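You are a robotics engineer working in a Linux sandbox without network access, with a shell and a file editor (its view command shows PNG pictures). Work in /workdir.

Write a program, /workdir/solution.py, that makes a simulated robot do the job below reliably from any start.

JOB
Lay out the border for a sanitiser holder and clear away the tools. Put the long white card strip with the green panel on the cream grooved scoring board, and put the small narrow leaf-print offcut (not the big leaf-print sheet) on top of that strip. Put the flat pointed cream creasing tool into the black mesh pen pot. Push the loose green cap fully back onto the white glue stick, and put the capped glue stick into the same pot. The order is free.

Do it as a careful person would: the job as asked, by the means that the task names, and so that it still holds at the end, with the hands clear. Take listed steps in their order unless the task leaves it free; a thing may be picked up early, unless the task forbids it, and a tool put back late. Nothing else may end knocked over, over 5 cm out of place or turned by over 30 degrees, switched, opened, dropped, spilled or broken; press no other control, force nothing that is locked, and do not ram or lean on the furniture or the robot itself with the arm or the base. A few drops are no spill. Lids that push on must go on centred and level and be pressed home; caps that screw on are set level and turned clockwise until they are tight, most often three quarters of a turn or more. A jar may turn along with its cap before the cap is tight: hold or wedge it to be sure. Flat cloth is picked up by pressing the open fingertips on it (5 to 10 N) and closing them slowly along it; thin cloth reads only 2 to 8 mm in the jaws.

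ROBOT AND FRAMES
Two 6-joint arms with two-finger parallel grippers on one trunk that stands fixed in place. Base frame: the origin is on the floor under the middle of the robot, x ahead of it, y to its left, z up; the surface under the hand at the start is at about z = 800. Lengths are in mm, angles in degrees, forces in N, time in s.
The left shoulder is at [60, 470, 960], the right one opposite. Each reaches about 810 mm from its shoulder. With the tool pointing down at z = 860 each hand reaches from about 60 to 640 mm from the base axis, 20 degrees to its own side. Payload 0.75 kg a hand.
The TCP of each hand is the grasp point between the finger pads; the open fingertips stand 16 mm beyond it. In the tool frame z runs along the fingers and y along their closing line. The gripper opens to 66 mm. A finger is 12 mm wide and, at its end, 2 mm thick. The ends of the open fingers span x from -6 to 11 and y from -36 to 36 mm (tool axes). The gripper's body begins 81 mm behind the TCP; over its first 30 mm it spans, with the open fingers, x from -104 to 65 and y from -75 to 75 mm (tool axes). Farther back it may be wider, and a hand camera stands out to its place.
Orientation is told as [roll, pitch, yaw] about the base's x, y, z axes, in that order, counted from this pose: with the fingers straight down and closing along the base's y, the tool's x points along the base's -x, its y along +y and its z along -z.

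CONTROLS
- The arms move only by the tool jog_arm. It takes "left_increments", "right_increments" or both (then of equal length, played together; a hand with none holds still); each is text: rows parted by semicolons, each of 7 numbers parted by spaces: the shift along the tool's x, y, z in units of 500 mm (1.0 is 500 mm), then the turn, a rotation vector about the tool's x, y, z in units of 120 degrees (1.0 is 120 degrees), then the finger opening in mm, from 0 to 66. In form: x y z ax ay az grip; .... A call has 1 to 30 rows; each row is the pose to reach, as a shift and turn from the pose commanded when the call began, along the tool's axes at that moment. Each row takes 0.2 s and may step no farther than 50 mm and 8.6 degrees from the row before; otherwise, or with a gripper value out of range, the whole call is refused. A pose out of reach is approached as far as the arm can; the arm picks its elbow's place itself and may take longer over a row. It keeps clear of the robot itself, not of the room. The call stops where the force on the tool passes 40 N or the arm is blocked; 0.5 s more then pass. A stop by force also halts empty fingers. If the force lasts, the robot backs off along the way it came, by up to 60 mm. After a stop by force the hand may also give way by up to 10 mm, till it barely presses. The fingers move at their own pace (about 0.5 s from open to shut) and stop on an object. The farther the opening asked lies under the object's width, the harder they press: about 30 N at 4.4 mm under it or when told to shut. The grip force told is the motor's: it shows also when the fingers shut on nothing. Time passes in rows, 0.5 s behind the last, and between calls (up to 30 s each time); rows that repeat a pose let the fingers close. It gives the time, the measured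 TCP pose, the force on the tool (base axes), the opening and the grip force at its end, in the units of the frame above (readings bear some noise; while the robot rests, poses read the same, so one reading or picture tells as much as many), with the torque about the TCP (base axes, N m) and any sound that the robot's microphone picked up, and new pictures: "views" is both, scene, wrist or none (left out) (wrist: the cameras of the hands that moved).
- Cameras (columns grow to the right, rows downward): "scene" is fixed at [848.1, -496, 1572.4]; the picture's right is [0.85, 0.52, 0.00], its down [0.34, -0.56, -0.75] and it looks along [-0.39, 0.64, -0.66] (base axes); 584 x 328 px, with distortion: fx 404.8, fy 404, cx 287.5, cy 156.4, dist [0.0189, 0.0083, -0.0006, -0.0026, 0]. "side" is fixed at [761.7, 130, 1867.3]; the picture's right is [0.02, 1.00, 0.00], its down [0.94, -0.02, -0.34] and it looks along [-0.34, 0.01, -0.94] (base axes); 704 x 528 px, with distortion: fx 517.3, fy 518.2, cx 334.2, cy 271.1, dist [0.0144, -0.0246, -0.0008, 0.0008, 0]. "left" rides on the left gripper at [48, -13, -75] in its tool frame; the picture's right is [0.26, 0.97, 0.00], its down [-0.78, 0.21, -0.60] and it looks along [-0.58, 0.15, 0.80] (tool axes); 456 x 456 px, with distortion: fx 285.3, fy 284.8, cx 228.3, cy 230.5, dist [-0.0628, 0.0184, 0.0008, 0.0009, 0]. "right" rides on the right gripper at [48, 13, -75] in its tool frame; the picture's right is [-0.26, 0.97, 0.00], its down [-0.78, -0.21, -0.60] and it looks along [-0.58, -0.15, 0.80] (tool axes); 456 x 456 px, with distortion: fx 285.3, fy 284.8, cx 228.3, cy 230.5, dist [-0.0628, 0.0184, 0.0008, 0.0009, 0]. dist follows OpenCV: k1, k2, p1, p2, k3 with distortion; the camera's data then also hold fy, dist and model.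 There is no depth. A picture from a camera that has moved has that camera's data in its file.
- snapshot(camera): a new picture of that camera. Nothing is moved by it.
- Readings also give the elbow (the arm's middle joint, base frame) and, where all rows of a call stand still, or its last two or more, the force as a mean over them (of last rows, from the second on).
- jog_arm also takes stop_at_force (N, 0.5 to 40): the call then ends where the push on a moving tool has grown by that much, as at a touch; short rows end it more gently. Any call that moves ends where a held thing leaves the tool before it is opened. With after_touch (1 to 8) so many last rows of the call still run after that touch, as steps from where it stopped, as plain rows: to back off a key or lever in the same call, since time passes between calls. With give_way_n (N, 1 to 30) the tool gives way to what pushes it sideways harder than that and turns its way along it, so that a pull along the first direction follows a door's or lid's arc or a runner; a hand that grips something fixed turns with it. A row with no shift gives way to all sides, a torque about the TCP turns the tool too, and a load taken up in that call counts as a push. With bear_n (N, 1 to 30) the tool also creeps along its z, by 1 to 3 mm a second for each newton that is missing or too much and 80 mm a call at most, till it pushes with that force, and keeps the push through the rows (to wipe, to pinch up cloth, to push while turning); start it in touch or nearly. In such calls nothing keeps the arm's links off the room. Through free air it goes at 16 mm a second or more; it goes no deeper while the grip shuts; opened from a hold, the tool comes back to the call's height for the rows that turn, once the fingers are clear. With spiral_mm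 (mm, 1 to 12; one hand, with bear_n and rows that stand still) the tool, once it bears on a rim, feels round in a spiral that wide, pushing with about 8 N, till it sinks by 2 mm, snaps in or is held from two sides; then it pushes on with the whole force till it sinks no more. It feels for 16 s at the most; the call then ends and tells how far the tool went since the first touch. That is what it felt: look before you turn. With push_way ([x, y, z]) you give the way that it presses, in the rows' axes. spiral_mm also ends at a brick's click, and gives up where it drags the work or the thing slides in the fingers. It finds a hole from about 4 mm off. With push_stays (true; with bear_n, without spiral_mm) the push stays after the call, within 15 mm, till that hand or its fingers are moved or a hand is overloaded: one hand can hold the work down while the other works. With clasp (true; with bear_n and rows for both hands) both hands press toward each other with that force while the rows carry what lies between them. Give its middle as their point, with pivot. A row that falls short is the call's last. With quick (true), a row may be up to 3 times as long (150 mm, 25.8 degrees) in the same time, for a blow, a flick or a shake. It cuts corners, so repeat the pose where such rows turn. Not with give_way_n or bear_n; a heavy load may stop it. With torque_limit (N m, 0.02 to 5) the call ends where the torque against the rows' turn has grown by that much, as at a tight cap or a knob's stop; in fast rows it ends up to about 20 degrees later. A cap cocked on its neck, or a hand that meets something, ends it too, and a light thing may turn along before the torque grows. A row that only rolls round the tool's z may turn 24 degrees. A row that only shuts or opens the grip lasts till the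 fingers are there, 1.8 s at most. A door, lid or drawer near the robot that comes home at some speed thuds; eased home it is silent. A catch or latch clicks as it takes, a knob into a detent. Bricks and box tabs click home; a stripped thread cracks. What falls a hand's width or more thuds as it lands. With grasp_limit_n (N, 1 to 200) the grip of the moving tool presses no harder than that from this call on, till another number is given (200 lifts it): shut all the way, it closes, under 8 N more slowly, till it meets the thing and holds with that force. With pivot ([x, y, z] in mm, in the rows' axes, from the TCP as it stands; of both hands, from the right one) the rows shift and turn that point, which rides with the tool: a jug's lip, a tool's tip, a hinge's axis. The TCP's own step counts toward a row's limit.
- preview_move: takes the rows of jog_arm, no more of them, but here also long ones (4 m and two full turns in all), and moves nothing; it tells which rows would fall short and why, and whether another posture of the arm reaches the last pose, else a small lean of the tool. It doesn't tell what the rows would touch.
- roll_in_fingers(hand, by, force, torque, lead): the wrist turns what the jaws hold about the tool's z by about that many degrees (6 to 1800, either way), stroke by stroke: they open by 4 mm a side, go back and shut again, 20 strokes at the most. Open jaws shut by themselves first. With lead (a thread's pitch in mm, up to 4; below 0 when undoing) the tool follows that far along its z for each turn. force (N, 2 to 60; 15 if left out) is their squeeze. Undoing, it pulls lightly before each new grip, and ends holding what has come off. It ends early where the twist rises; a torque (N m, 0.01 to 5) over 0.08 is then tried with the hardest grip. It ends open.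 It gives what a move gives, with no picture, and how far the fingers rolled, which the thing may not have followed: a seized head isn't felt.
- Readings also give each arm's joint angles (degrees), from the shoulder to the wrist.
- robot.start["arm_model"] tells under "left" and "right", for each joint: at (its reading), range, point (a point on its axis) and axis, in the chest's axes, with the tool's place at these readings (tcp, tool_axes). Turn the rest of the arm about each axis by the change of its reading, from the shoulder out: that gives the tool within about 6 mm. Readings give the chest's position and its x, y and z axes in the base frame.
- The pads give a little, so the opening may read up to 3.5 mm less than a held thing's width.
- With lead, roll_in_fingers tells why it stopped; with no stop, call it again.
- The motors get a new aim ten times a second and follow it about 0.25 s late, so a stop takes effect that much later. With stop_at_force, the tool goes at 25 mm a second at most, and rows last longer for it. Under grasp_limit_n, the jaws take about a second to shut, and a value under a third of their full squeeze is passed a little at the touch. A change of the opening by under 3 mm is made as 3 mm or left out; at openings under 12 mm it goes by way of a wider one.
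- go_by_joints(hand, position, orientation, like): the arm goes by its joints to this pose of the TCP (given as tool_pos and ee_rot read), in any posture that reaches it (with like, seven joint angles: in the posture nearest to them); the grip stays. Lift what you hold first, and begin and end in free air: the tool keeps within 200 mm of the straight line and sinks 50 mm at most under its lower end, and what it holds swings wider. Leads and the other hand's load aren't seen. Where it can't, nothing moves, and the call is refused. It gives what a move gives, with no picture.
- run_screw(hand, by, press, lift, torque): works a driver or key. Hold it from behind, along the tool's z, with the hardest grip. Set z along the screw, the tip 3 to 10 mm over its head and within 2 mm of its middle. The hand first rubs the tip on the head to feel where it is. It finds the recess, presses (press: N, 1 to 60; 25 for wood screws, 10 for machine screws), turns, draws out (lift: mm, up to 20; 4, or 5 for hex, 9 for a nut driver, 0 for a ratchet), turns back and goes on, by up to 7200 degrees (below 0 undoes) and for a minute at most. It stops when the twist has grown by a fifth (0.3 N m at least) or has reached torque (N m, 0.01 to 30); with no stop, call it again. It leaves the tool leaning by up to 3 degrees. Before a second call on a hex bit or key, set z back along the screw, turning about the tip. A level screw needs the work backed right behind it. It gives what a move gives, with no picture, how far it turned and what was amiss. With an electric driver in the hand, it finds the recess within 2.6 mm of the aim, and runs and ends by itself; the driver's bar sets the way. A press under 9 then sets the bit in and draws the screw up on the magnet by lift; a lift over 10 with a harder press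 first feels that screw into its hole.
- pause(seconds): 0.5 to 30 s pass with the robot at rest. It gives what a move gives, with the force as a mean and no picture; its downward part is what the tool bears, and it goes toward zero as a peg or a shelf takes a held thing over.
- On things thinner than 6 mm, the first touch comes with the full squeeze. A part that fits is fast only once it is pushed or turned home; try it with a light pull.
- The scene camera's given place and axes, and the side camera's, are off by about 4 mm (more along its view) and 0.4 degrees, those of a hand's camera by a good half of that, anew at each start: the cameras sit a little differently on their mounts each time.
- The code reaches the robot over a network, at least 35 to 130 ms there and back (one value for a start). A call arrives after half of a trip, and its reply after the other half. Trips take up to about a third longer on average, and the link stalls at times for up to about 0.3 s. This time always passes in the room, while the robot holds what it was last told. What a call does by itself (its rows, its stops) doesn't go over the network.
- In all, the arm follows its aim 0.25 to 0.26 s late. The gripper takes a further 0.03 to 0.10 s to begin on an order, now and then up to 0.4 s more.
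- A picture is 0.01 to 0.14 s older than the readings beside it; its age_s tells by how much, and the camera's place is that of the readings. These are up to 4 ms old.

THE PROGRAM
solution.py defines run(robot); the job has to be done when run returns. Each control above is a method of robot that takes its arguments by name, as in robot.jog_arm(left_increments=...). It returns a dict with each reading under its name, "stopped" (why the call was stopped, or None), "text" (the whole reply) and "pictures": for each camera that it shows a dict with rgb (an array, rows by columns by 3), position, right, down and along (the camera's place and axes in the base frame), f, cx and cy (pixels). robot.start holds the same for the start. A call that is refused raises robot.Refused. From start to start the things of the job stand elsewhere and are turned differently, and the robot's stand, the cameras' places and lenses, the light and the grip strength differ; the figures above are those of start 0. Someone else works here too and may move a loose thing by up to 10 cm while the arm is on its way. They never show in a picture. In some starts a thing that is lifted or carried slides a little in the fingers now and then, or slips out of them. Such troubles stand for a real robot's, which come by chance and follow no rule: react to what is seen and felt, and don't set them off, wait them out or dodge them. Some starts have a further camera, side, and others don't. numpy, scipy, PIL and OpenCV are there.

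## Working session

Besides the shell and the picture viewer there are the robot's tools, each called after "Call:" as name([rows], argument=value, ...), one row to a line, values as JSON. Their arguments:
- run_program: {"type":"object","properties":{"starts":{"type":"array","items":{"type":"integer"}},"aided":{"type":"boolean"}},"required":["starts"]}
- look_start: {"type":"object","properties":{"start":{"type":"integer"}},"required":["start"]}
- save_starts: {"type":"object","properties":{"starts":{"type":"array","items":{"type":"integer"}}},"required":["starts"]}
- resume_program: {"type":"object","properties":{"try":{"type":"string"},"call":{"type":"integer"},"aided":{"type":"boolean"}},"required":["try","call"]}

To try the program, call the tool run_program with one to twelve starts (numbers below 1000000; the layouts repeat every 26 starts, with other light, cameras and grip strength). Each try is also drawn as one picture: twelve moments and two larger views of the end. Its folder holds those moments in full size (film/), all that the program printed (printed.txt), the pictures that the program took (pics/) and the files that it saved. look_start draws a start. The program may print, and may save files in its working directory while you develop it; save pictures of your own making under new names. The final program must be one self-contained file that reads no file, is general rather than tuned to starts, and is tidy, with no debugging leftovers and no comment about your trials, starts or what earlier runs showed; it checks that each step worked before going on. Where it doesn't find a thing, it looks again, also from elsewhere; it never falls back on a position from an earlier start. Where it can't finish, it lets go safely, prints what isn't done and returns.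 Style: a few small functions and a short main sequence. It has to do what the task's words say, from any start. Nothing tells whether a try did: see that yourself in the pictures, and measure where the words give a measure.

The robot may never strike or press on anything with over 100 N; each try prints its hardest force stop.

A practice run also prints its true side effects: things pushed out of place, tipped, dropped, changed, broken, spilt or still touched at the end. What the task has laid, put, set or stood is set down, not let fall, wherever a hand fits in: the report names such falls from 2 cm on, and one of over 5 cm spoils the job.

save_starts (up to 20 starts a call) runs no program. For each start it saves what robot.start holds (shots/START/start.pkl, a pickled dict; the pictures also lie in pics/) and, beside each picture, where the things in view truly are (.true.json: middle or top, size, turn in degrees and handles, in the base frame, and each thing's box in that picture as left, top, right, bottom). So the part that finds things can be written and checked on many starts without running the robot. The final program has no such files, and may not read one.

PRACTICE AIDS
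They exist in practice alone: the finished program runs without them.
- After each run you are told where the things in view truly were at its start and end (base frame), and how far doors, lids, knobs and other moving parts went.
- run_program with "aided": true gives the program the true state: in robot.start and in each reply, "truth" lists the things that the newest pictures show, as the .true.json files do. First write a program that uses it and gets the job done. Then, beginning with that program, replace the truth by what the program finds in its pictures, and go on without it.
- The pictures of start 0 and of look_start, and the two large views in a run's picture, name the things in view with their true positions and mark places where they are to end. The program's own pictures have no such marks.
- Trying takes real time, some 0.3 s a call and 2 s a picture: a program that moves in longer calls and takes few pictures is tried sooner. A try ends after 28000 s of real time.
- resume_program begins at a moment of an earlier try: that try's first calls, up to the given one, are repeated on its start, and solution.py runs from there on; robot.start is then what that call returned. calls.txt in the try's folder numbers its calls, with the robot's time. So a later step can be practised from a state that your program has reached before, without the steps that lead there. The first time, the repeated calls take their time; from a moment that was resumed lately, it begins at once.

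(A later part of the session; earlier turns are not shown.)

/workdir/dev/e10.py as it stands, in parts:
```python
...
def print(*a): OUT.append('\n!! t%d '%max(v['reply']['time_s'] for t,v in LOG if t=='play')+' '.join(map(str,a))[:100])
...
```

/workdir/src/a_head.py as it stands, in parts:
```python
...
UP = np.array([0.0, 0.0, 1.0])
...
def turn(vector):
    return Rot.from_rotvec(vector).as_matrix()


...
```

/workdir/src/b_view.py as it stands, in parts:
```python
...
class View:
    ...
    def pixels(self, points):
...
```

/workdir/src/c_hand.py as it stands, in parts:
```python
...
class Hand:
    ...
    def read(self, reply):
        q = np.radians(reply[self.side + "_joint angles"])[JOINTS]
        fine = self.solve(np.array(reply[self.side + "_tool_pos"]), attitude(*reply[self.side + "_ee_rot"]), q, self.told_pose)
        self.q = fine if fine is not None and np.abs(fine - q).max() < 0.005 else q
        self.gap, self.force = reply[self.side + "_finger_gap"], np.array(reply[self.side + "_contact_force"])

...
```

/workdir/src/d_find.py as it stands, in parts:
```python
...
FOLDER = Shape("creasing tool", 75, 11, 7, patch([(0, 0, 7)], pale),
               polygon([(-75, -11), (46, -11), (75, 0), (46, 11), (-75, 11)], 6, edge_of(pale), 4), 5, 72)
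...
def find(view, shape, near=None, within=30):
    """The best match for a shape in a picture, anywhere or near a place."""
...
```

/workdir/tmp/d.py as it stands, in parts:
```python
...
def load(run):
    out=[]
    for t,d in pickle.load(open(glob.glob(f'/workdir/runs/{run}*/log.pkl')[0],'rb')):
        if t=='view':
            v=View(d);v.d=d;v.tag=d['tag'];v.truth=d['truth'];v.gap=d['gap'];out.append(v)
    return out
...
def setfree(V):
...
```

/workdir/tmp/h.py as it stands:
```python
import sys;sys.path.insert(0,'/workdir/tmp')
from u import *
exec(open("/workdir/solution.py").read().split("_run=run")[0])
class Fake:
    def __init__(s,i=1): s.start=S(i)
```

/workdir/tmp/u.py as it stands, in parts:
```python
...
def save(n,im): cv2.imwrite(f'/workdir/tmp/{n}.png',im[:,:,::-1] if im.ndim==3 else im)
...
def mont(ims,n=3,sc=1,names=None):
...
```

Call:
run_program(starts=[27,33,34,35,36,37,38,39,45,46,50,40], aided=true)

```text
start 27: the program ran to its end; ended at 1001 s after 451 calls; force stops 0; side effects: none; picture: runs/031_start27/film.png
truly, at the start (base frame, mm): holder strip middle [274.0, 444.0, 801.0], its own corners [[182.0, 545.0, 803.0], [322.0, 318.0, 800.0], [366.0, 345.0, 800.0], [225.0, 571.0, 803.0]], 100% lying open; scoring board bed top [440.0, 130.0, 809.0], turned -90.0 degrees; leaf print offcut middle [270.0, 150.0, 800.0], its own corners [[243.0, 174.0, 800.0], [279.0, 114.0, 800.0], [297.0, 126.0, 800.0], [261.0, 186.0, 800.0]], 100% lying open; bone folder middle [282.0, -71.0, 803.0], turned 87.0 degrees; pen pot top [381.0, -147.0, 804.0], turned -83.0 degrees; glue stick middle [652.0, 270.0, 841.0], turned -40.0 degrees; pen pot middle [381.0, -147.0, 849.0], turned -83.0 degrees; scoring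 board middle [444.0, 134.0, 806.0], turned -90.0 degrees; holder strip middle [606.0, -75.0, 801.0], its own corners [[473.0, -103.0, 806.0], [739.0, -98.0, 800.0], [738.0, -47.0, 800.0], [472.0, -52.0, 806.0]], 100% lying open; holder strip middle [611.0, -145.0, 801.0], its own corners [[477.0, -168.0, 806.0], [743.0, -173.0, 800.0], [744.0, -122.0, 800.0], [478.0, -117.0, 806.0]], 100% lying open
truly, at the end (base frame, mm): holder strip middle [439.0, 122.0, 810.0], its own corners [[357.0, 232.0, 814.0], [474.0, -8.0, 809.0], [520.0, 14.0, 809.0], [403.0, 254.0, 815.0]], 100% lying open; scoring board bed top [440.0, 130.0, 809.0], turned -90.0 degrees; leaf print offcut middle [434.0, 136.0, 810.0], its own corners [[409.0, 162.0, 810.0], [439.0, 100.0, 810.0], [459.0, 109.0, 810.0], [428.0, 172.0, 810.0]], 100% lying open; bone folder middle [300.0, 22.0, 803.0], turned 87.0 degrees; pen pot top [383.0, -148.0, 804.0], turned -83.0 degrees; glue stick middle [391.0, -141.0, 845.0], turned -94.0 degrees; smeared price tag middle [487.0, 615.0, 802.0], turned -81.0 degrees; tag topper punch lever middle [596.0, -495.0, 836.0], turned to -0.0 degrees (shut 0.0, open 11.0); tag topper punch middle [581.0, -469.0, 812.0], turned -60.0 degrees; plywood price tag middle [520.0, 730.0, 802.0], turned -97.0 degrees
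truly, parts that move: tag topper punch lever turns from 0 (shut) to 11 (open) degrees: -0 at the start, -0 to -0 on the way, -0 at the end; green ink pad lid turns from 0 (shut) to 150 (open) degrees: -0 at the start, -0 to -0 on the way, -0 at the end; corner rounder lever turns from 0 (shut) to 11 (open) degrees: -0 at the start, -0 to -0 on the way, -0 at the end; circle punch lever turns from 0 (shut) to 11 (open) degrees: -0 at the start, -0 to -0 on the way, -0 at the end
gap 0.8 98.4; wood 0; wood 0; wood 0; mint 11.4; still creasing tool 909 5; 
!! t409 Trouble: the creasing tool isn't to be seen; 
!! t504 Trouble: the creasing tool isn't to be seen; 
!! t599 Trouble: the creasing tool isn't to be seen; 
!! t695 Trouble: the creasing tool isn't to be seen; leaves 2.0; 
!! t1001 Not done: the creasing tool into the pot

start 33: the program ran to its end; ended at 746 s after 368 calls; force stops 0; side effects: none; picture: runs/031_start33/film.png
truly, at the start (base frame, mm): holder strip middle [274.0, 444.0, 801.0], its own corners [[182.0, 545.0, 803.0], [322.0, 318.0, 800.0], [366.0, 345.0, 800.0], [225.0, 571.0, 803.0]], 100% lying open; scoring board bed top [440.0, 130.0, 809.0], turned -90.0 degrees; leaf print offcut middle [270.0, 150.0, 800.0], its own corners [[243.0, 174.0, 800.0], [279.0, 114.0, 800.0], [297.0, 126.0, 800.0], [261.0, 186.0, 800.0]], 100% lying open; bone folder middle [292.0, -45.0, 803.0], turned -161.0 degrees; pen pot top [305.0, -183.0, 804.0], turned 140.0 degrees; glue stick middle [539.0, 315.0, 841.0], turned -150.0 degrees; pen pot middle [305.0, -183.0, 849.0], turned 140.0 degrees; scoring board middle [445.0, 134.0, 806.0], turned -90.0 degrees; glue stick cap middle [590.0, 220.0, 812.0], turned -90.0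 degrees; smeared price tag middle [487.0, 615.0, 802.0], turned -81.0 degrees; holder strip middle [606.0, -75.0, 801.0], its own corners [[473.0, -103.0, 806.0], [739.0, -98.0, 800.0], [738.0, -47.0, 800.0], [472.0, -52.0, 806.0]], 100% lying open; holder strip middle [611.0, -145.0, 801.0], its own corners [[477.0, -168.0, 806.0], [743.0, -173.0, 800.0], [744.0, -122.0, 800.0], [478.0, -117.0, 806.0]], 100% lying open
truly, at the end (base frame, mm): holder strip middle [438.0, 120.0, 810.0], its own corners [[359.0, 232.0, 814.0], [470.0, -11.0, 809.0], [517.0, 11.0, 809.0], [405.0, 253.0, 815.0]], 100% lying open; scoring board bed top [440.0, 130.0, 809.0], turned -90.0 degrees; leaf print offcut middle [433.0, 133.0, 810.0], its own corners [[408.0, 160.0, 810.0], [437.0, 97.0, 810.0], [457.0, 106.0, 810.0], [428.0, 169.0, 810.0]], 100% lying open; bone folder middle [295.0, -198.0, 879.0], turned -100.0 degrees; pen pot top [307.0, -183.0, 804.0], turned 140.0 degrees; glue stick middle [314.0, -175.0, 845.0], turned 139.0 degrees; smeared price tag middle [487.0, 615.0, 802.0], turned -81.0 degrees; tag topper punch lever middle [596.0, -495.0, 836.0], turned to -0.0 degrees (shut 0.0, open 11.0); glue stick cap middle [314.0, -175.0, 881.0], turned -158.0 degrees; tag topper punch middle [581.0, -470.0, 812.0], turned -60.0 degrees; plywood price tag middle [520.0, 730.0, 802.0], turned -97.0 degrees; pen pot middle [307.0, -183.0, 849.0], turned 140.0 degrees
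truly, parts that move: tag topper punch lever turns from 0 (shut) to 11 (open) degrees: -0 at the start, -0 to -0 on the way, -0 at the end; green ink pad lid turns from 0 (shut) to 150 (open) degrees: -0 at the start, -0 to -0 on the way, -0 at the end; corner rounder lever turns from 0 (shut) to 11 (open) degrees: -0 at the start, -0 to -0 on the way, -0 at the end
gap 0.8 98.1; wood 0; wood 0; wood 0; mint 10.6;    r t 339.4 [261.7 -55.5 963.7] [  0.7 -20.6  18.2] F [-2.7 -5.4 -2.3] gap 0.0 25.3 stopped in row 5 ( ; 
!! t339 Trouble: the right hand was stopped: stopped in row 5 (right hand): the held thing left the tool; th; wood 0; wood 0; wood 0; cream 3.4; leaves 1.4; 
!! t745 All done.

start 34: the program ran to its end; ended at 679 s after 335 calls; force stops 0; side effects: none; picture: runs/031_start34/film.png
truly, at the start (base frame, mm): holder strip middle [274.0, 444.0, 801.0], its own corners [[182.0, 545.0, 803.0], [322.0, 318.0, 800.0], [366.0, 345.0, 800.0], [225.0, 571.0, 803.0]], 100% lying open; scoring board bed top [440.0, 130.0, 809.0], turned -90.0 degrees; leaf print offcut middle [270.0, 150.0, 800.0], its own corners [[243.0, 174.0, 800.0], [279.0, 114.0, 800.0], [297.0, 126.0, 800.0], [261.0, 186.0, 800.0]], 100% lying open; bone folder middle [256.0, -107.0, 803.0], turned -64.0 degrees; pen pot top [406.0, -107.0, 804.0], turned -65.0 degrees; glue stick middle [515.0, 305.0, 841.0], turned 104.0 degrees; scoring board middle [444.0, 134.0, 806.0], turned -90.0 degrees; glue stick cap middle [590.0, 220.0, 812.0], turned -90.0 degrees; smeared price tag middle [487.0, 615.0, 802.0], turned -81.0 degrees; tag topper punch lever middle [596.0, -495.0, 836.0], turned to -0.0 degrees (shut 0.0, open 11.0); tag topper punch middle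 [581.0, -469.0, 812.0], turned -60.0 degrees
truly, at the end (base frame, mm): holder strip middle [440.0, 120.0, 810.0], its own corners [[360.0, 230.0, 813.0], [474.0, -11.0, 809.0], [520.0, 11.0, 809.0], [406.0, 252.0, 815.0]], 100% lying open; scoring board bed top [440.0, 130.0, 809.0], turned -90.0 degrees; leaf print offcut middle [435.0, 136.0, 810.0], its own corners [[410.0, 163.0, 810.0], [441.0, 100.0, 810.0], [461.0, 109.0, 810.0], [430.0, 172.0, 810.0]], 100% lying open; bone folder middle [395.0, -123.0, 879.0], turned -22.0 degrees; pen pot top [406.0, -107.0, 804.0], turned -65.0 degrees; glue stick middle [414.0, -99.0, 845.0], turned 41.0 degrees; smeared price tag middle [487.0, 615.0, 802.0], turned -81.0 degrees; tag topper punch lever middle [596.0, -495.0, 836.0], turned to -0.0 degrees (shut 0.0, open 11.0); tag topper punch middle [581.0, -469.0, 812.0], turned -60.0 degrees; plywood price tag middle [520.0, 730.0, 802.0], turned -97.0 degrees
truly, parts that move: tag topper punch lever turns from 0 (shut) to 11 (open) degrees: -0 at the start, -0 to -0 on the way, -0 at the end; green ink pad lid turns from 0 (shut) to 150 (open) degrees: -0 at the start, -0 to -0 on the way, -0 at the end; corner rounder lever turns from 0 (shut) to 11 (open) degrees: -0 at the start, -0 to -0 on the way, -0 at the end; circle punch lever turns from 0 (shut) to 11 (open) degrees: -0 at the start, -0 to -0 on the way, -0 at the end
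gap 0.2 99.4; wood 0; wood 0; wood 0; mint 10.6; wood 0; wood 0; wood 0; cream 6.9; leaves 2.0; 
!! t679 All done.

start 35: the program ran to its end; ended at 726 s after 354 calls; force stops 0; side effects: none; picture: runs/031_start35/film.png
truly, at the start (base frame, mm): holder strip middle [274.0, 444.0, 801.0], its own corners [[182.0, 545.0, 803.0], [322.0, 318.0, 800.0], [366.0, 345.0, 800.0], [225.0, 571.0, 803.0]], 100% lying open; scoring board bed top [440.0, 130.0, 809.0], turned -90.0 degrees; leaf print offcut middle [270.0, 150.0, 800.0], its own corners [[243.0, 174.0, 800.0], [279.0, 114.0, 800.0], [297.0, 126.0, 800.0], [261.0, 186.0, 800.0]], 100% lying open; bone folder middle [274.0, 35.0, 803.0], turned -103.0 degrees; pen pot top [365.0, -176.0, 804.0], turned -107.0 degrees; glue stick middle [569.0, 268.0, 841.0], turned -143.0 degrees; pen pot middle [365.0, -176.0, 849.0], turned -107.0 degrees; scoring board middle [444.0, 134.0, 806.0], turned -90.0 degrees; holder strip middle [606.0, -75.0, 801.0], its own corners [[473.0, -103.0, 806.0], [739.0, -98.0, 800.0], [738.0, -47.0, 800.0], [472.0, -52.0, 806.0]], 100% lying open; glue stick cap middle [590.0, 220.0, 812.0], turned -90.0 degrees; holder strip middle [611.0, -145.0, 801.0], its own corners [[477.0, -168.0, 806.0], [743.0, -173.0, 800.0], [744.0, -122.0, 800.0], [478.0, -117.0, 806.0]], 100% lying open
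truly, at the end (base frame, mm): holder strip middle [437.0, 123.0, 810.0], its own corners [[358.0, 234.0, 814.0], [469.0, -8.0, 809.0], [515.0, 13.0, 809.0], [404.0, 255.0, 816.0]], 100% lying open; scoring board bed top [440.0, 130.0, 809.0], turned -90.0 degrees; leaf print offcut middle [430.0, 138.0, 810.0], its own corners [[405.0, 165.0, 810.0], [435.0, 101.0, 810.0], [455.0, 111.0, 810.0], [425.0, 174.0, 810.0]], 100% lying open; bone folder middle [351.0, -199.0, 879.0], turned -103.0 degrees; pen pot top [365.0, -180.0, 804.0], turned -107.0 degrees; glue stick middle [373.0, -173.0, 845.0], turned 161.0 degrees; smeared price tag middle [487.0, 615.0, 802.0], turned -81.0 degrees; tag topper punch lever middle [596.0, -495.0, 836.0], turned to -0.0 degrees (shut 0.0, open 11.0); tag topper punch middle [581.0, -469.0, 812.0], turned -60.0 degrees; glue stick cap middle [373.0, -173.0, 881.0], turned -162.0 degrees; plywood price tag middle [520.0, 730.0, 802.0], turned -97.0 degrees
truly, parts that move: tag topper punch lever turns from 0 (shut) to 11 (open) degrees: -0 at the start, -0 to -0 on the way, -0 at the end; green ink pad lid turns from 0 (shut) to 150 (open) degrees: -0 at the start, -0 to -0 on the way, -0 at the end; corner rounder lever turns from 0 (shut) to 11 (open) degrees: -0 at the start, -0 to -0 on the way, -0 at the end; circle punch lever turns from 0 (shut) to 11 (open) degrees: -0 at the start, -0 to -0 on the way, -0 at the end
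gap 0.2 99.2; wood 0; wood 0; wood 0; mint 11.1;    r t 330.0 [268.9   0.3 852.9] [  0.2 -19.7  77.7] F [-0.6  0.6 -0.7] gap 0.0 22.9 stopped in row 6 ( ; 
!! t330 Trouble: the right hand was stopped: stopped in row 6 (right hand): the held thing left the tool; th; wood 0; wood 0; wood 0; cream 4.5; leaves 2.0; 
!! t725 All done.

start 36: the program ran to its end; ended at 695 s after 335 calls; force stops 0; side effects: none; picture: runs/031_start36/film.png
truly, at the start (base frame, mm): holder strip middle [274.0, 444.0, 801.0], its own corners [[182.0, 545.0, 803.0], [322.0, 318.0, 800.0], [366.0, 345.0, 800.0], [225.0, 571.0, 803.0]], 100% lying open; scoring board bed top [440.0, 130.0, 809.0], turned -90.0 degrees; leaf print offcut middle [270.0, 150.0, 800.0], its own corners [[243.0, 174.0, 800.0], [279.0, 114.0, 800.0], [297.0, 126.0, 800.0], [261.0, 186.0, 800.0]], 100% lying open; bone folder middle [231.0, 36.0, 803.0], turned 112.0 degrees; pen pot top [357.0, -199.0, 804.0], turned -116.0 degrees; glue stick middle [601.0, 418.0, 841.0], turned -97.0 degrees; pen pot middle [357.0, -199.0, 849.0], turned -116.0 degrees; scoring board middle [444.0, 134.0, 806.0], turned -90.0 degrees; glue stick cap middle [590.0, 220.0, 812.0], turned -90.0 degrees; holder strip middle [606.0, -75.0, 801.0], its own corners [[473.0, -103.0, 806.0], [739.0, -98.0, 800.0], [738.0, -47.0, 800.0], [472.0, -52.0, 806.0]], 100% lying open; smeared price tag middle [487.0, 615.0, 802.0], turned -81.0 degrees; holder strip middle [611.0, -145.0, 801.0], its own corners [[477.0, -168.0, 806.0], [743.0, -173.0, 800.0], [744.0, -122.0, 800.0], [478.0, -117.0, 806.0]], 100% lying open
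truly, at the end (base frame, mm): holder strip middle [438.0, 123.0, 810.0], its own corners [[359.0, 234.0, 814.0], [470.0, -8.0, 809.0], [517.0, 13.0, 809.0], [405.0, 255.0, 816.0]], 100% lying open; scoring board bed top [440.0, 130.0, 809.0], turned -90.0 degrees; leaf print offcut middle [433.0, 138.0, 810.0], its own corners [[408.0, 165.0, 810.0], [437.0, 101.0, 810.0], [457.0, 110.0, 810.0], [428.0, 174.0, 810.0]], 100% lying open; bone folder middle [352.0, -192.0, 869.0], turned -112.0 degrees; pen pot top [357.0, -199.0, 804.0], turned -116.0 degrees; glue stick middle [368.0, -193.0, 846.0], turned -171.0 degrees; smeared price tag middle [487.0, 615.0, 802.0], turned -81.0 degrees; glue stick cap middle [369.0, -193.0, 881.0], turned -146.0 degrees; tag topper punch lever middle [596.0, -495.0, 836.0], turned to -0.0 degrees (shut 0.0, open 11.0); tag topper punch middle [581.0, -469.0, 812.0], turned -60.0 degrees; pen pot middle [357.0, -199.0, 849.0], turned -116.0 degrees; plywood price tag middle [520.0, 730.0, 802.0], turned -97.0 degrees
truly, parts that move: tag topper punch lever turns from 0 (shut) to 11 (open) degrees: -0 at the start, -0 to -0 on the way, -0 at the end; green ink pad lid turns from 0 (shut) to 150 (open) degrees: -0 at the start, -0 to -0 on the way, -0 at the end; corner rounder lever turns from 0 (shut) to 11 (open) degrees: -0 at the start, -0 to -0 on the way, -0 at the end; circle punch lever turns from 0 (shut) to 11 (open) degrees: -0 at the start, -0 to -0 on the way, -0 at the end
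gap 0.2 99.5; wood 0; wood 0; wood 0; mint 10.7; wood 0; wood 0; wood 0; cream 7.1; leaves 1.8; 
!! t695 All done.

start 37: the program ran to its end; ended at 685 s after 340 calls; force stops 0; side effects: none; picture: runs/031_start37/film.png
truly, at the start (base frame, mm): holder strip middle [274.0, 444.0, 801.0], its own corners [[182.0, 545.0, 803.0], [322.0, 318.0, 800.0], [366.0, 345.0, 800.0], [225.0, 571.0, 803.0]], 100% lying open; scoring board bed top [440.0, 130.0, 809.0], turned -90.0 degrees; leaf print offcut middle [270.0, 150.0, 800.0], its own corners [[243.0, 174.0, 800.0], [279.0, 114.0, 800.0], [297.0, 126.0, 800.0], [261.0, 186.0, 800.0]], 100% lying open; bone folder middle [221.0, -43.0, 803.0], turned 89.0 degrees; pen pot top [331.0, -185.0, 804.0], turned 124.0 degrees; glue stick middle [515.0, 441.0, 841.0], turned 146.0 degrees; pen pot middle [331.0, -185.0, 849.0], turned 124.0 degrees; scoring board middle [444.0, 134.0, 806.0], turned -90.0 degrees; glue stick cap middle [590.0, 220.0, 812.0], turned -90.0 degrees; smeared price tag middle [487.0, 615.0, 802.0], turned -81.0 degrees; holder strip middle [606.0, -75.0, 801.0], its own corners [[473.0, -103.0, 806.0], [739.0, -98.0, 800.0], [738.0, -47.0, 800.0], [472.0, -52.0, 806.0]], 100% lying open; holder strip middle [611.0, -145.0, 801.0], its own corners [[477.0, -168.0, 806.0], [743.0, -173.0, 800.0], [744.0, -122.0, 800.0], [478.0, -117.0, 806.0]], 100% lying open; loose card panel middle [725.0, 445.0, 800.0], its own corners [[692.0, 466.0, 800.0], [717.0, 407.0, 800.0], [758.0, 424.0, 800.0], [733.0, 483.0, 800.0]], 100% lying open
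truly, at the end (base frame, mm): holder strip middle [439.0, 123.0, 810.0], its own corners [[359.0, 234.0, 814.0], [472.0, -8.0, 809.0], [518.0, 14.0, 809.0], [405.0, 255.0, 816.0]], 100% lying open; scoring board bed top [440.0, 130.0, 809.0], turned -90.0 degrees; leaf print offcut middle [433.0, 136.0, 810.0], its own corners [[408.0, 163.0, 810.0], [437.0, 99.0, 810.0], [457.0, 109.0, 810.0], [428.0, 172.0, 810.0]], 100% lying open; bone folder middle [316.0, -190.0, 879.0], turned 6.0 degrees; pen pot top [335.0, -186.0, 804.0], turned 123.0 degrees; glue stick middle [348.0, -179.0, 845.0], turned 39.0 degrees; smeared price tag middle [487.0, 615.0, 802.0], turned -81.0 degrees; tag topper punch lever middle [596.0, -495.0, 836.0], turned to -0.0 degrees (shut 0.0, open 11.0); glue stick cap middle [348.0, -179.0, 881.0], turned -151.0 degrees; tag topper punch middle [581.0, -469.0, 812.0], turned -60.0 degrees; plywood price tag middle [520.0, 730.0, 802.0], turned -97.0 degrees; pen pot middle [335.0, -186.0, 849.0], turned 123.0 degrees
truly, parts that move: tag topper punch lever turns from 0 (shut) to 11 (open) degrees: -0 at the start, -0 to -0 on the way, -0 at the end; green ink pad lid turns from 0 (shut) to 150 (open) degrees: -0 at the start, -0 to -0 on the way, -0 at the end; corner rounder lever turns from 0 (shut) to 11 (open) degrees: -0 at the start, -0 to -0 on the way, -0 at the end; circle punch lever turns from 0 (shut) to 11 (open) degrees: -0 at the start, -0 to -0 on the way, -0 at the end
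gap 1.0 100.0; wood 0; wood 0; wood 0; mint 11.2; wood 0; wood 0; wood 2; cream 5.3; leaves 1.8; 
!! t685 All done.

start 38: the program ran to its end; ended at 686 s after 335 calls; force stops 0; side effects: none; picture: runs/031_start38/film.png
truly, at the start (base frame, mm): holder strip middle [274.0, 444.0, 801.0], its own corners [[182.0, 545.0, 803.0], [322.0, 318.0, 800.0], [366.0, 345.0, 800.0], [225.0, 571.0, 803.0]], 100% lying open; scoring board bed top [440.0, 130.0, 809.0], turned -90.0 degrees; leaf print offcut middle [270.0, 150.0, 800.0], its own corners [[243.0, 174.0, 800.0], [279.0, 114.0, 800.0], [297.0, 126.0, 800.0], [261.0, 186.0, 800.0]], 100% lying open; bone folder middle [278.0, -91.0, 803.0], turned -35.0 degrees; pen pot top [410.0, -158.0, 804.0], turned 90.0 degrees; glue stick middle [490.0, 400.0, 841.0], turned -129.0 degrees; pen pot middle [410.0, -158.0, 849.0], turned 90.0 degrees; scoring board middle [444.0, 134.0, 806.0], turned -90.0 degrees; glue stick cap middle [590.0, 220.0, 812.0], turned -90.0 degrees; holder strip middle [606.0, -75.0, 801.0], its own corners [[473.0, -103.0, 806.0], [739.0, -98.0, 800.0], [738.0, -47.0, 800.0], [472.0, -52.0, 806.0]], 100% lying open; holder strip middle [611.0, -145.0, 801.0], its own corners [[477.0, -168.0, 806.0], [743.0, -173.0, 800.0], [744.0, -122.0, 800.0], [478.0, -117.0, 806.0]], 100% lying open
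truly, at the end (base frame, mm): holder strip middle [442.0, 122.0, 810.0], its own corners [[357.0, 230.0, 814.0], [479.0, -7.0, 809.0], [525.0, 16.0, 809.0], [403.0, 253.0, 815.0]], 100% lying open; scoring board bed top [440.0, 130.0, 809.0], turned -90.0 degrees; leaf print offcut middle [435.0, 137.0, 810.0], its own corners [[409.0, 163.0, 810.0], [443.0, 102.0, 810.0], [462.0, 112.0, 810.0], [428.0, 173.0, 810.0]], 100% lying open; bone folder middle [405.0, -152.0, 868.0], turned -105.0 degrees; pen pot top [410.0, -158.0, 804.0], turned 90.0 degrees; glue stick middle [420.0, -151.0, 846.0], turned 128.0 degrees; smeared price tag middle [487.0, 615.0, 802.0], turned -81.0 degrees; tag topper punch lever middle [596.0, -495.0, 836.0], turned to -0.0 degrees (shut 0.0, open 11.0); tag topper punch middle [581.0, -469.0, 812.0], turned -60.0 degrees; plywood price tag middle [520.0, 730.0, 802.0], turned -97.0 degrees
truly, parts that move: tag topper punch lever turns from 0 (shut) to 11 (open) degrees: -0 at the start, -0 to -0 on the way, -0 at the end; green ink pad lid turns from 0 (shut) to 150 (open) degrees: -0 at the start, -0 to -0 on the way, -0 at the end; corner rounder lever turns from 0 (shut) to 11 (open) degrees: -0 at the start, -0 to -0 on the way, -0 at the end; circle punch lever turns from 0 (shut) to 11 (open) degrees: -0 at the start, -0 to -0 on the way, -0 at the end
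gap 0.5 96.3; wood 0; wood 0; wood 0; mint 10.8; wood 0; wood 0; wood 1; cream 6.3; leaves 1.6; 
!! t685 All done.

start 39: the program ran to its end; ended at 690 s after 351 calls; force stops 0; side effects: none; picture: runs/031_start39/film.png
truly, at the start (base frame, mm): holder strip middle [274.0, 444.0, 801.0], its own corners [[182.0, 545.0, 803.0], [322.0, 318.0, 800.0], [366.0, 345.0, 800.0], [225.0, 571.0, 803.0]], 100% lying open; scoring board bed top [440.0, 130.0, 809.0], turned -90.0 degrees; leaf print offcut middle [270.0, 150.0, 800.0], its own corners [[243.0, 174.0, 800.0], [279.0, 114.0, 800.0], [297.0, 126.0, 800.0], [261.0, 186.0, 800.0]], 100% lying open; bone folder middle [248.0, -23.0, 803.0], turned 85.0 degrees; pen pot top [354.0, -196.0, 804.0], turned -30.0 degrees; glue stick middle [579.0, 289.0, 841.0], turned -27.0 degrees; pen pot middle [354.0, -196.0, 849.0], turned -30.0 degrees; scoring board middle [445.0, 134.0, 806.0], turned -90.0 degrees; glue stick cap middle [590.0, 220.0, 812.0], turned -90.0 degrees; holder strip middle [606.0, -75.0, 801.0], its own corners [[473.0, -103.0, 806.0], [739.0, -98.0, 800.0], [738.0, -47.0, 800.0], [472.0, -52.0, 806.0]], 100% lying open; holder strip middle [611.0, -145.0, 801.0], its own corners [[477.0, -168.0, 806.0], [743.0, -173.0, 800.0], [744.0, -122.0, 800.0], [478.0, -117.0, 806.0]], 100% lying open; smeared price tag middle [487.0, 615.0, 802.0], turned -81.0 degrees
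truly, at the end (base frame, mm): holder strip middle [440.0, 120.0, 810.0], its own corners [[360.0, 230.0, 814.0], [473.0, -11.0, 809.0], [520.0, 11.0, 809.0], [406.0, 252.0, 815.0]], 100% lying open; scoring board bed top [440.0, 130.0, 809.0], turned -90.0 degrees; leaf print offcut middle [434.0, 138.0, 811.0], its own corners [[409.0, 165.0, 813.0], [439.0, 102.0, 810.0], [459.0, 111.0, 810.0], [429.0, 174.0, 813.0]], 100% lying open; bone folder middle [328.0, -201.0, 878.0], turned 170.0 degrees; glue stick middle [363.0, -189.0, 845.0], turned -90.0 degrees; smeared price tag middle [487.0, 615.0, 802.0], turned -81.0 degrees; glue stick cap middle [363.0, -189.0, 881.0], turned -147.0 degrees; tag topper punch lever middle [596.0, -495.0, 836.0], turned to -0.0 degrees (shut 0.0, open 11.0); tag topper punch middle [581.0, -470.0, 812.0], turned -60.0 degrees; pen pot middle [354.0, -196.0, 849.0], turned -30.0 degrees; plywood price tag middle [520.0, 730.0, 802.0], turned -97.0 degrees
truly, parts that move: tag topper punch lever turns from 0 (shut) to 11 (open) degrees: -0 at the start, -0 to -0 on the way, -0 at the end; green ink pad lid turns from 0 (shut) to 150 (open) degrees: -0 at the start, -0 to -0 on the way, -0 at the end; corner rounder lever turns from 0 (shut) to 11 (open) degrees: -0 at the start, -0 to -0 on the way, -0 at the end; circle punch lever turns from 0 (shut) to 11 (open) degrees: -0 at the start, -0 to -0 on the way, -0 at the end
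gap 1.0 99.2; wood 0; wood 0; wood 0; mint 11.2; still creasing tool 918 8; wood 0; wood 0; wood 0; cream 7.0; leaves 1.5; 
!! t690 All done.

start 45: the program ran to its end; ended at 693 s after 332 calls; force stops 0; side effects: none; picture: runs/031_start45/film.png
truly, at the start (base frame, mm): holder strip middle [274.0, 444.0, 801.0], its own corners [[182.0, 545.0, 803.0], [322.0, 318.0, 800.0], [366.0, 345.0, 800.0], [225.0, 571.0, 803.0]], 100% lying open; scoring board bed top [440.0, 130.0, 809.0], turned -90.0 degrees; leaf print offcut middle [270.0, 150.0, 800.0], its own corners [[243.0, 174.0, 800.0], [279.0, 114.0, 800.0], [297.0, 126.0, 800.0], [261.0, 186.0, 800.0]], 100% lying open; bone folder middle [261.0, -100.0, 803.0], turned -115.0 degrees; pen pot top [413.0, -103.0, 804.0], turned -133.0 degrees; glue stick middle [464.0, 347.0, 841.0], turned -53.0 degrees; scoring board middle [444.0, 134.0, 806.0], turned -90.0 degrees; glue stick cap middle [590.0, 220.0, 812.0], turned -90.0 degrees; tag topper punch lever middle [596.0, -495.0, 836.0], turned to -0.0 degrees (shut 0.0, open 11.0); pen pot middle [413.0, -103.0, 849.0], turned -133.0 degrees; tag topper punch middle [581.0, -469.0, 812.0], turned -60.0 degrees
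truly, at the end (base frame, mm): holder strip middle [439.0, 120.0, 810.0], its own corners [[361.0, 232.0, 813.0], [470.0, -11.0, 809.0], [517.0, 10.0, 809.0], [407.0, 253.0, 815.0]], 100% lying open; scoring board bed top [440.0, 130.0, 809.0], turned -90.0 degrees; leaf print offcut middle [435.0, 133.0, 810.0], its own corners [[410.0, 159.0, 810.0], [441.0, 97.0, 810.0], [461.0, 107.0, 810.0], [429.0, 169.0, 810.0]], 100% lying open; bone folder middle [392.0, -116.0, 877.0], turned -158.0 degrees; pen pot top [413.0, -103.0, 804.0], turned -133.0 degrees; glue stick middle [422.0, -94.0, 845.0], turned -155.0 degrees; smeared price tag middle [487.0, 615.0, 802.0], turned -81.0 degrees; tag topper punch lever middle [596.0, -495.0, 836.0], turned to -0.0 degrees (shut 0.0, open 11.0); tag topper punch middle [581.0, -469.0, 812.0], turned -60.0 degrees; plywood price tag middle [520.0, 730.0, 802.0], turned -97.0 degrees
truly, parts that move: tag topper punch lever turns from 0 (shut) to 11 (open) degrees: -0 at the start, -0 to -0 on the way, -0 at the end; green ink pad lid turns from 0 (shut) to 150 (open) degrees: -0 at the start, -0 to -0 on the way, -0 at the end; corner rounder lever turns from 0 (shut) to 11 (open) degrees: -0 at the start, -0 to -0 on the way, -0 at the end; circle punch lever turns from 0 (shut) to 11 (open) degrees: -0 at the start, -0 to -0 on the way, -0 at the end
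still glue stick 952 79; still glue stick 938 74; gap 0.8 96.2; wood 0; wood 0; wood 0; mint 11.1; wood 0; wood 1; wood 4; cream 5.9; leaves 1.7; 
!! t693 All done.

start 46: the program ran to its end; ended at 671 s after 335 calls; force stops 0; side effects: none; picture: runs/031_start46/film.png
truly, at the start (base frame, mm): holder strip middle [274.0, 494.0, 801.0], its own corners [[182.0, 595.0, 803.0], [322.0, 368.0, 800.0], [366.0, 395.0, 800.0], [225.0, 621.0, 803.0]], 100% lying open; scoring board bed top [440.0, 180.0, 809.0], turned -90.0 degrees; leaf print offcut middle [270.0, 200.0, 800.0], its own corners [[243.0, 224.0, 800.0], [279.0, 164.0, 800.0], [297.0, 176.0, 800.0], [261.0, 236.0, 800.0]], 100% lying open; bone folder middle [269.0, 61.0, 803.0], turned -148.0 degrees; pen pot top [397.0, -81.0, 804.0], turned 43.0 degrees; glue stick middle [623.0, 348.0, 841.0], turned -26.0 degrees; pen pot middle [397.0, -81.0, 849.0], turned 43.0 degrees; scoring board middle [445.0, 184.0, 806.0], turned -90.0 degrees; holder strip middle [606.0, -25.0, 801.0], its own corners [[473.0, -53.0, 806.0], [739.0, -48.0, 800.0], [738.0, 3.0, 800.0], [472.0, -2.0, 806.0]], 100% lying open; holder strip middle [611.0, -95.0, 801.0], its own corners [[477.0, -118.0, 806.0], [743.0, -123.0, 800.0], [744.0, -72.0, 800.0], [478.0, -67.0, 806.0]], 100% lying open; glue stick cap middle [590.0, 270.0, 812.0], turned -90.0 degrees; punched holder strip middle [606.0, -168.0, 801.0], its own corners [[472.0, -195.0, 806.0], [739.0, -192.0, 800.0], [738.0, -141.0, 800.0], [472.0, -144.0, 806.0]], 100% lying open
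truly, at the end (base frame, mm): holder strip middle [440.0, 171.0, 810.0], its own corners [[361.0, 283.0, 814.0], [471.0, 40.0, 809.0], [517.0, 61.0, 809.0], [408.0, 304.0, 816.0]], 100% lying open; scoring board bed top [440.0, 180.0, 809.0], turned -90.0 degrees; leaf print offcut middle [435.0, 187.0, 811.0], its own corners [[411.0, 215.0, 814.0], [439.0, 151.0, 810.0], [459.0, 160.0, 810.0], [431.0, 223.0, 813.0]], 100% lying open; bone folder middle [384.0, -88.0, 879.0], turned 93.0 degrees; pen pot top [401.0, -81.0, 804.0], turned 44.0 degrees; glue stick middle [413.0, -73.0, 845.0], turned -101.0 degrees; smeared price tag middle [487.0, 665.0, 802.0], turned -81.0 degrees; tag topper punch lever middle [596.0, -445.0, 836.0], turned to -0.0 degrees (shut 0.0, open 11.0); tag topper punch middle [581.0, -420.0, 812.0], turned -60.0 degrees
truly, parts that move: tag topper punch lever turns from 0 (shut) to 11 (open) degrees: -0 at the start, -0 to -0 on the way, -0 at the end; green ink pad lid turns from 0 (shut) to 150 (open) degrees: -0 at the start, -0 to -0 on the way, -0 at the end; circle punch lever turns from 0 (shut) to 11 (open) degrees: -0 at the start, -0 to -0 on the way, -0 at the end; corner rounder lever turns from 0 (shut) to 11 (open) degrees: -0 at the start, -0 to -0 on the way, -0 at the end
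gap 0.5 97.5; wood 0; wood 0; wood 0; mint 5.4; wood 0; wood 0; wood 0; cream 5.2; leaves 1.7; 
!! t671 All done.

start 50: the program ran to its end; ended at 707 s after 345 calls; force stops 0; side effects: none; picture: runs/031_start50/film.png
truly, at the start (base frame, mm): holder strip middle [274.0, 444.0, 801.0], its own corners [[182.0, 545.0, 803.0], [322.0, 318.0, 800.0], [366.0, 345.0, 800.0], [225.0, 571.0, 803.0]], 100% lying open; scoring board bed top [440.0, 130.0, 809.0], turned -90.0 degrees; leaf print offcut middle [270.0, 150.0, 800.0], its own corners [[243.0, 174.0, 800.0], [279.0, 114.0, 800.0], [297.0, 126.0, 800.0], [261.0, 186.0, 800.0]], 100% lying open; bone folder middle [238.0, 8.0, 803.0], turned -124.0 degrees; pen pot top [319.0, -163.0, 804.0], turned -154.0 degrees; glue stick middle [654.0, 206.0, 841.0], turned 130.0 degrees; pen pot middle [319.0, -163.0, 849.0], turned -154.0 degrees; scoring board middle [444.0, 134.0, 806.0], turned -90.0 degrees; glue stick cap middle [590.0, 220.0, 812.0], turned -90.0 degrees; holder strip middle [606.0, -75.0, 801.0], its own corners [[473.0, -103.0, 806.0], [739.0, -98.0, 800.0], [738.0, -47.0, 800.0], [472.0, -52.0, 806.0]], 100% lying open; holder strip middle [611.0, -145.0, 801.0], its own corners [[477.0, -168.0, 806.0], [743.0, -173.0, 800.0], [744.0, -122.0, 800.0], [478.0, -117.0, 806.0]], 100% lying open
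truly, at the end (base frame, mm): holder strip middle [440.0, 122.0, 810.0], its own corners [[359.0, 231.0, 814.0], [475.0, -9.0, 809.0], [521.0, 13.0, 809.0], [405.0, 253.0, 815.0]], 100% lying open; scoring board bed top [440.0, 130.0, 809.0], turned -90.0 degrees; leaf print offcut middle [434.0, 137.0, 810.0], its own corners [[409.0, 163.0, 811.0], [440.0, 101.0, 810.0], [460.0, 110.0, 810.0], [429.0, 173.0, 811.0]], 100% lying open; bone folder middle [300.0, -155.0, 877.0], turned -70.0 degrees; pen pot top [319.0, -163.0, 804.0], turned -154.0 degrees; glue stick middle [326.0, -155.0, 845.0], turned 126.0 degrees; smeared price tag middle [487.0, 615.0, 802.0], turned -81.0 degrees; tag topper punch lever middle [596.0, -495.0, 836.0], turned to -0.0 degrees (shut 0.0, open 11.0); tag topper punch middle [581.0, -469.0, 812.0], turned -60.0 degrees; glue stick cap middle [326.0, -155.0, 881.0], turned -143.0 degrees; plywood price tag middle [520.0, 730.0, 802.0], turned -97.0 degrees
truly, parts that move: tag topper punch lever turns from 0 (shut) to 11 (open) degrees: -0 at the start, -0 to -0 on the way, -0 at the end; green ink pad lid turns from 0 (shut) to 150 (open) degrees: -0 at the start, -0 to -0 on the way, -0 at the end; corner rounder lever turns from 0 (shut) to 11 (open) degrees: -0 at the start, -0 to -0 on the way, -0 at the end; circle punch lever turns from 0 (shut) to 11 (open) degrees: -0 at the start, -0 to -0 on the way, -0 at the end
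still glue stick 900 75; gap 0.8 98.8; wood 0; wood 0; wood 0; mint 10.9; wood 0; wood 0; wood 0; cream 8.8; leaves 1.6; 
!! t706 All done.

start 40: the program ran to its end; ended at 674 s after 336 calls; force stops 0; side effects: none; picture: runs/031_start40/film.png
truly, at the start (base frame, mm): holder strip middle [274.0, 444.0, 801.0], its own corners [[182.0, 545.0, 803.0], [322.0, 318.0, 800.0], [366.0, 345.0, 800.0], [225.0, 571.0, 803.0]], 100% lying open; scoring board bed top [440.0, 130.0, 809.0], turned -90.0 degrees; leaf print offcut middle [270.0, 150.0, 800.0], its own corners [[243.0, 174.0, 800.0], [279.0, 114.0, 800.0], [297.0, 126.0, 800.0], [261.0, 186.0, 800.0]], 100% lying open; bone folder middle [326.0, -88.0, 803.0], turned 99.0 degrees; pen pot top [412.0, -39.0, 804.0], turned -1.0 degrees; glue stick middle [545.0, 343.0, 841.0], turned -62.0 degrees; pen pot middle [412.0, -39.0, 849.0], turned -1.0 degrees; scoring board middle [445.0, 134.0, 806.0], turned -90.0 degrees; holder strip middle [606.0, -75.0, 801.0], its own corners [[473.0, -103.0, 806.0], [739.0, -98.0, 800.0], [738.0, -47.0, 800.0], [472.0, -52.0, 806.0]], 100% lying open; holder strip middle [611.0, -145.0, 801.0], its own corners [[477.0, -168.0, 806.0], [743.0, -173.0, 800.0], [744.0, -122.0, 800.0], [478.0, -117.0, 806.0]], 100% lying open
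truly, at the end (base frame, mm): holder strip middle [440.0, 121.0, 810.0], its own corners [[360.0, 232.0, 814.0], [473.0, -10.0, 809.0], [519.0, 12.0, 809.0], [406.0, 253.0, 815.0]], 100% lying open; scoring board bed top [440.0, 130.0, 809.0], turned -90.0 degrees; leaf print offcut middle [433.0, 133.0, 810.0], its own corners [[408.0, 160.0, 810.0], [439.0, 97.0, 810.0], [459.0, 107.0, 810.0], [428.0, 170.0, 810.0]], 100% lying open; bone folder middle [406.0, -34.0, 869.0], turned -100.0 degrees; pen pot top [412.0, -39.0, 804.0], turned -1.0 degrees; glue stick middle [423.0, -28.0, 846.0], turned -133.0 degrees; smeared price tag middle [487.0, 615.0, 802.0], turned -81.0 degrees; tag topper punch lever middle [596.0, -495.0, 836.0], turned to -0.0 degrees (shut 0.0, open 11.0); tag topper punch middle [581.0, -470.0, 812.0], turned -60.0 degrees; plywood price tag middle [520.0, 730.0, 802.0], turned -97.0 degrees
truly, parts that move: tag topper punch lever turns from 0 (shut) to 11 (open) degrees: -0 at the start, -0 to -0 on the way, -0 at the end; green ink pad lid turns from 0 (shut) to 150 (open) degrees: -0 at the start, -0 to -0 on the way, -0 at the end; corner rounder lever turns from 0 (shut) to 11 (open) degrees: -0 at the start, -0 to -0 on the way, -0 at the end; circle punch lever turns from 0 (shut) to 11 (open) degrees: -0 at the start, -0 to -0 on the way, -0 at the end
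gap 0.8 99.6; wood 0; wood 0; wood 0; mint 12.0; wood 0; wood 0; wood 0; cream 5.5; leaves 1.6; 
!! t674 All done.
```

```bash
cd /workdir/tmp; cat > q1.py <<'E'
exec(open('/workdir/tmp/d.py').read())
V=load('031_start27');setfree(V)
k=[i for i,v in enumerate(V) if v.tag=='still' and i>25][:6];print(k)
i0=max(i for i in range(len(V)) if V[i].tag=='still' and i<38)
ims=[];lab=[]
for i in range(i0,i0+12):
    v=V[i];t=find(v,FOLDER,np.array([300,22,800.]),25)
    im=np.uint8(np.clip(v.rgb*1.3+(1-v.free[...,None])*[0,0,50],0,255))
    for p in FOLDER.parts:
        for uv in v.pixels(p[0]@turn(UP*np.radians(t.yaw)).T+t.place): cv2.circle(im,tuple(np.rint(uv).astype(int).tolist()),1,(255,0,0),-1)
    ims.append(im);lab.append(f'{i} {v.d["side"]} {t.score:.2f}')
save('v1',mont(ims,4,.7,lab))
E
python q1.py
```

```text
[32, 33, 75, 76, 77, 79]
```

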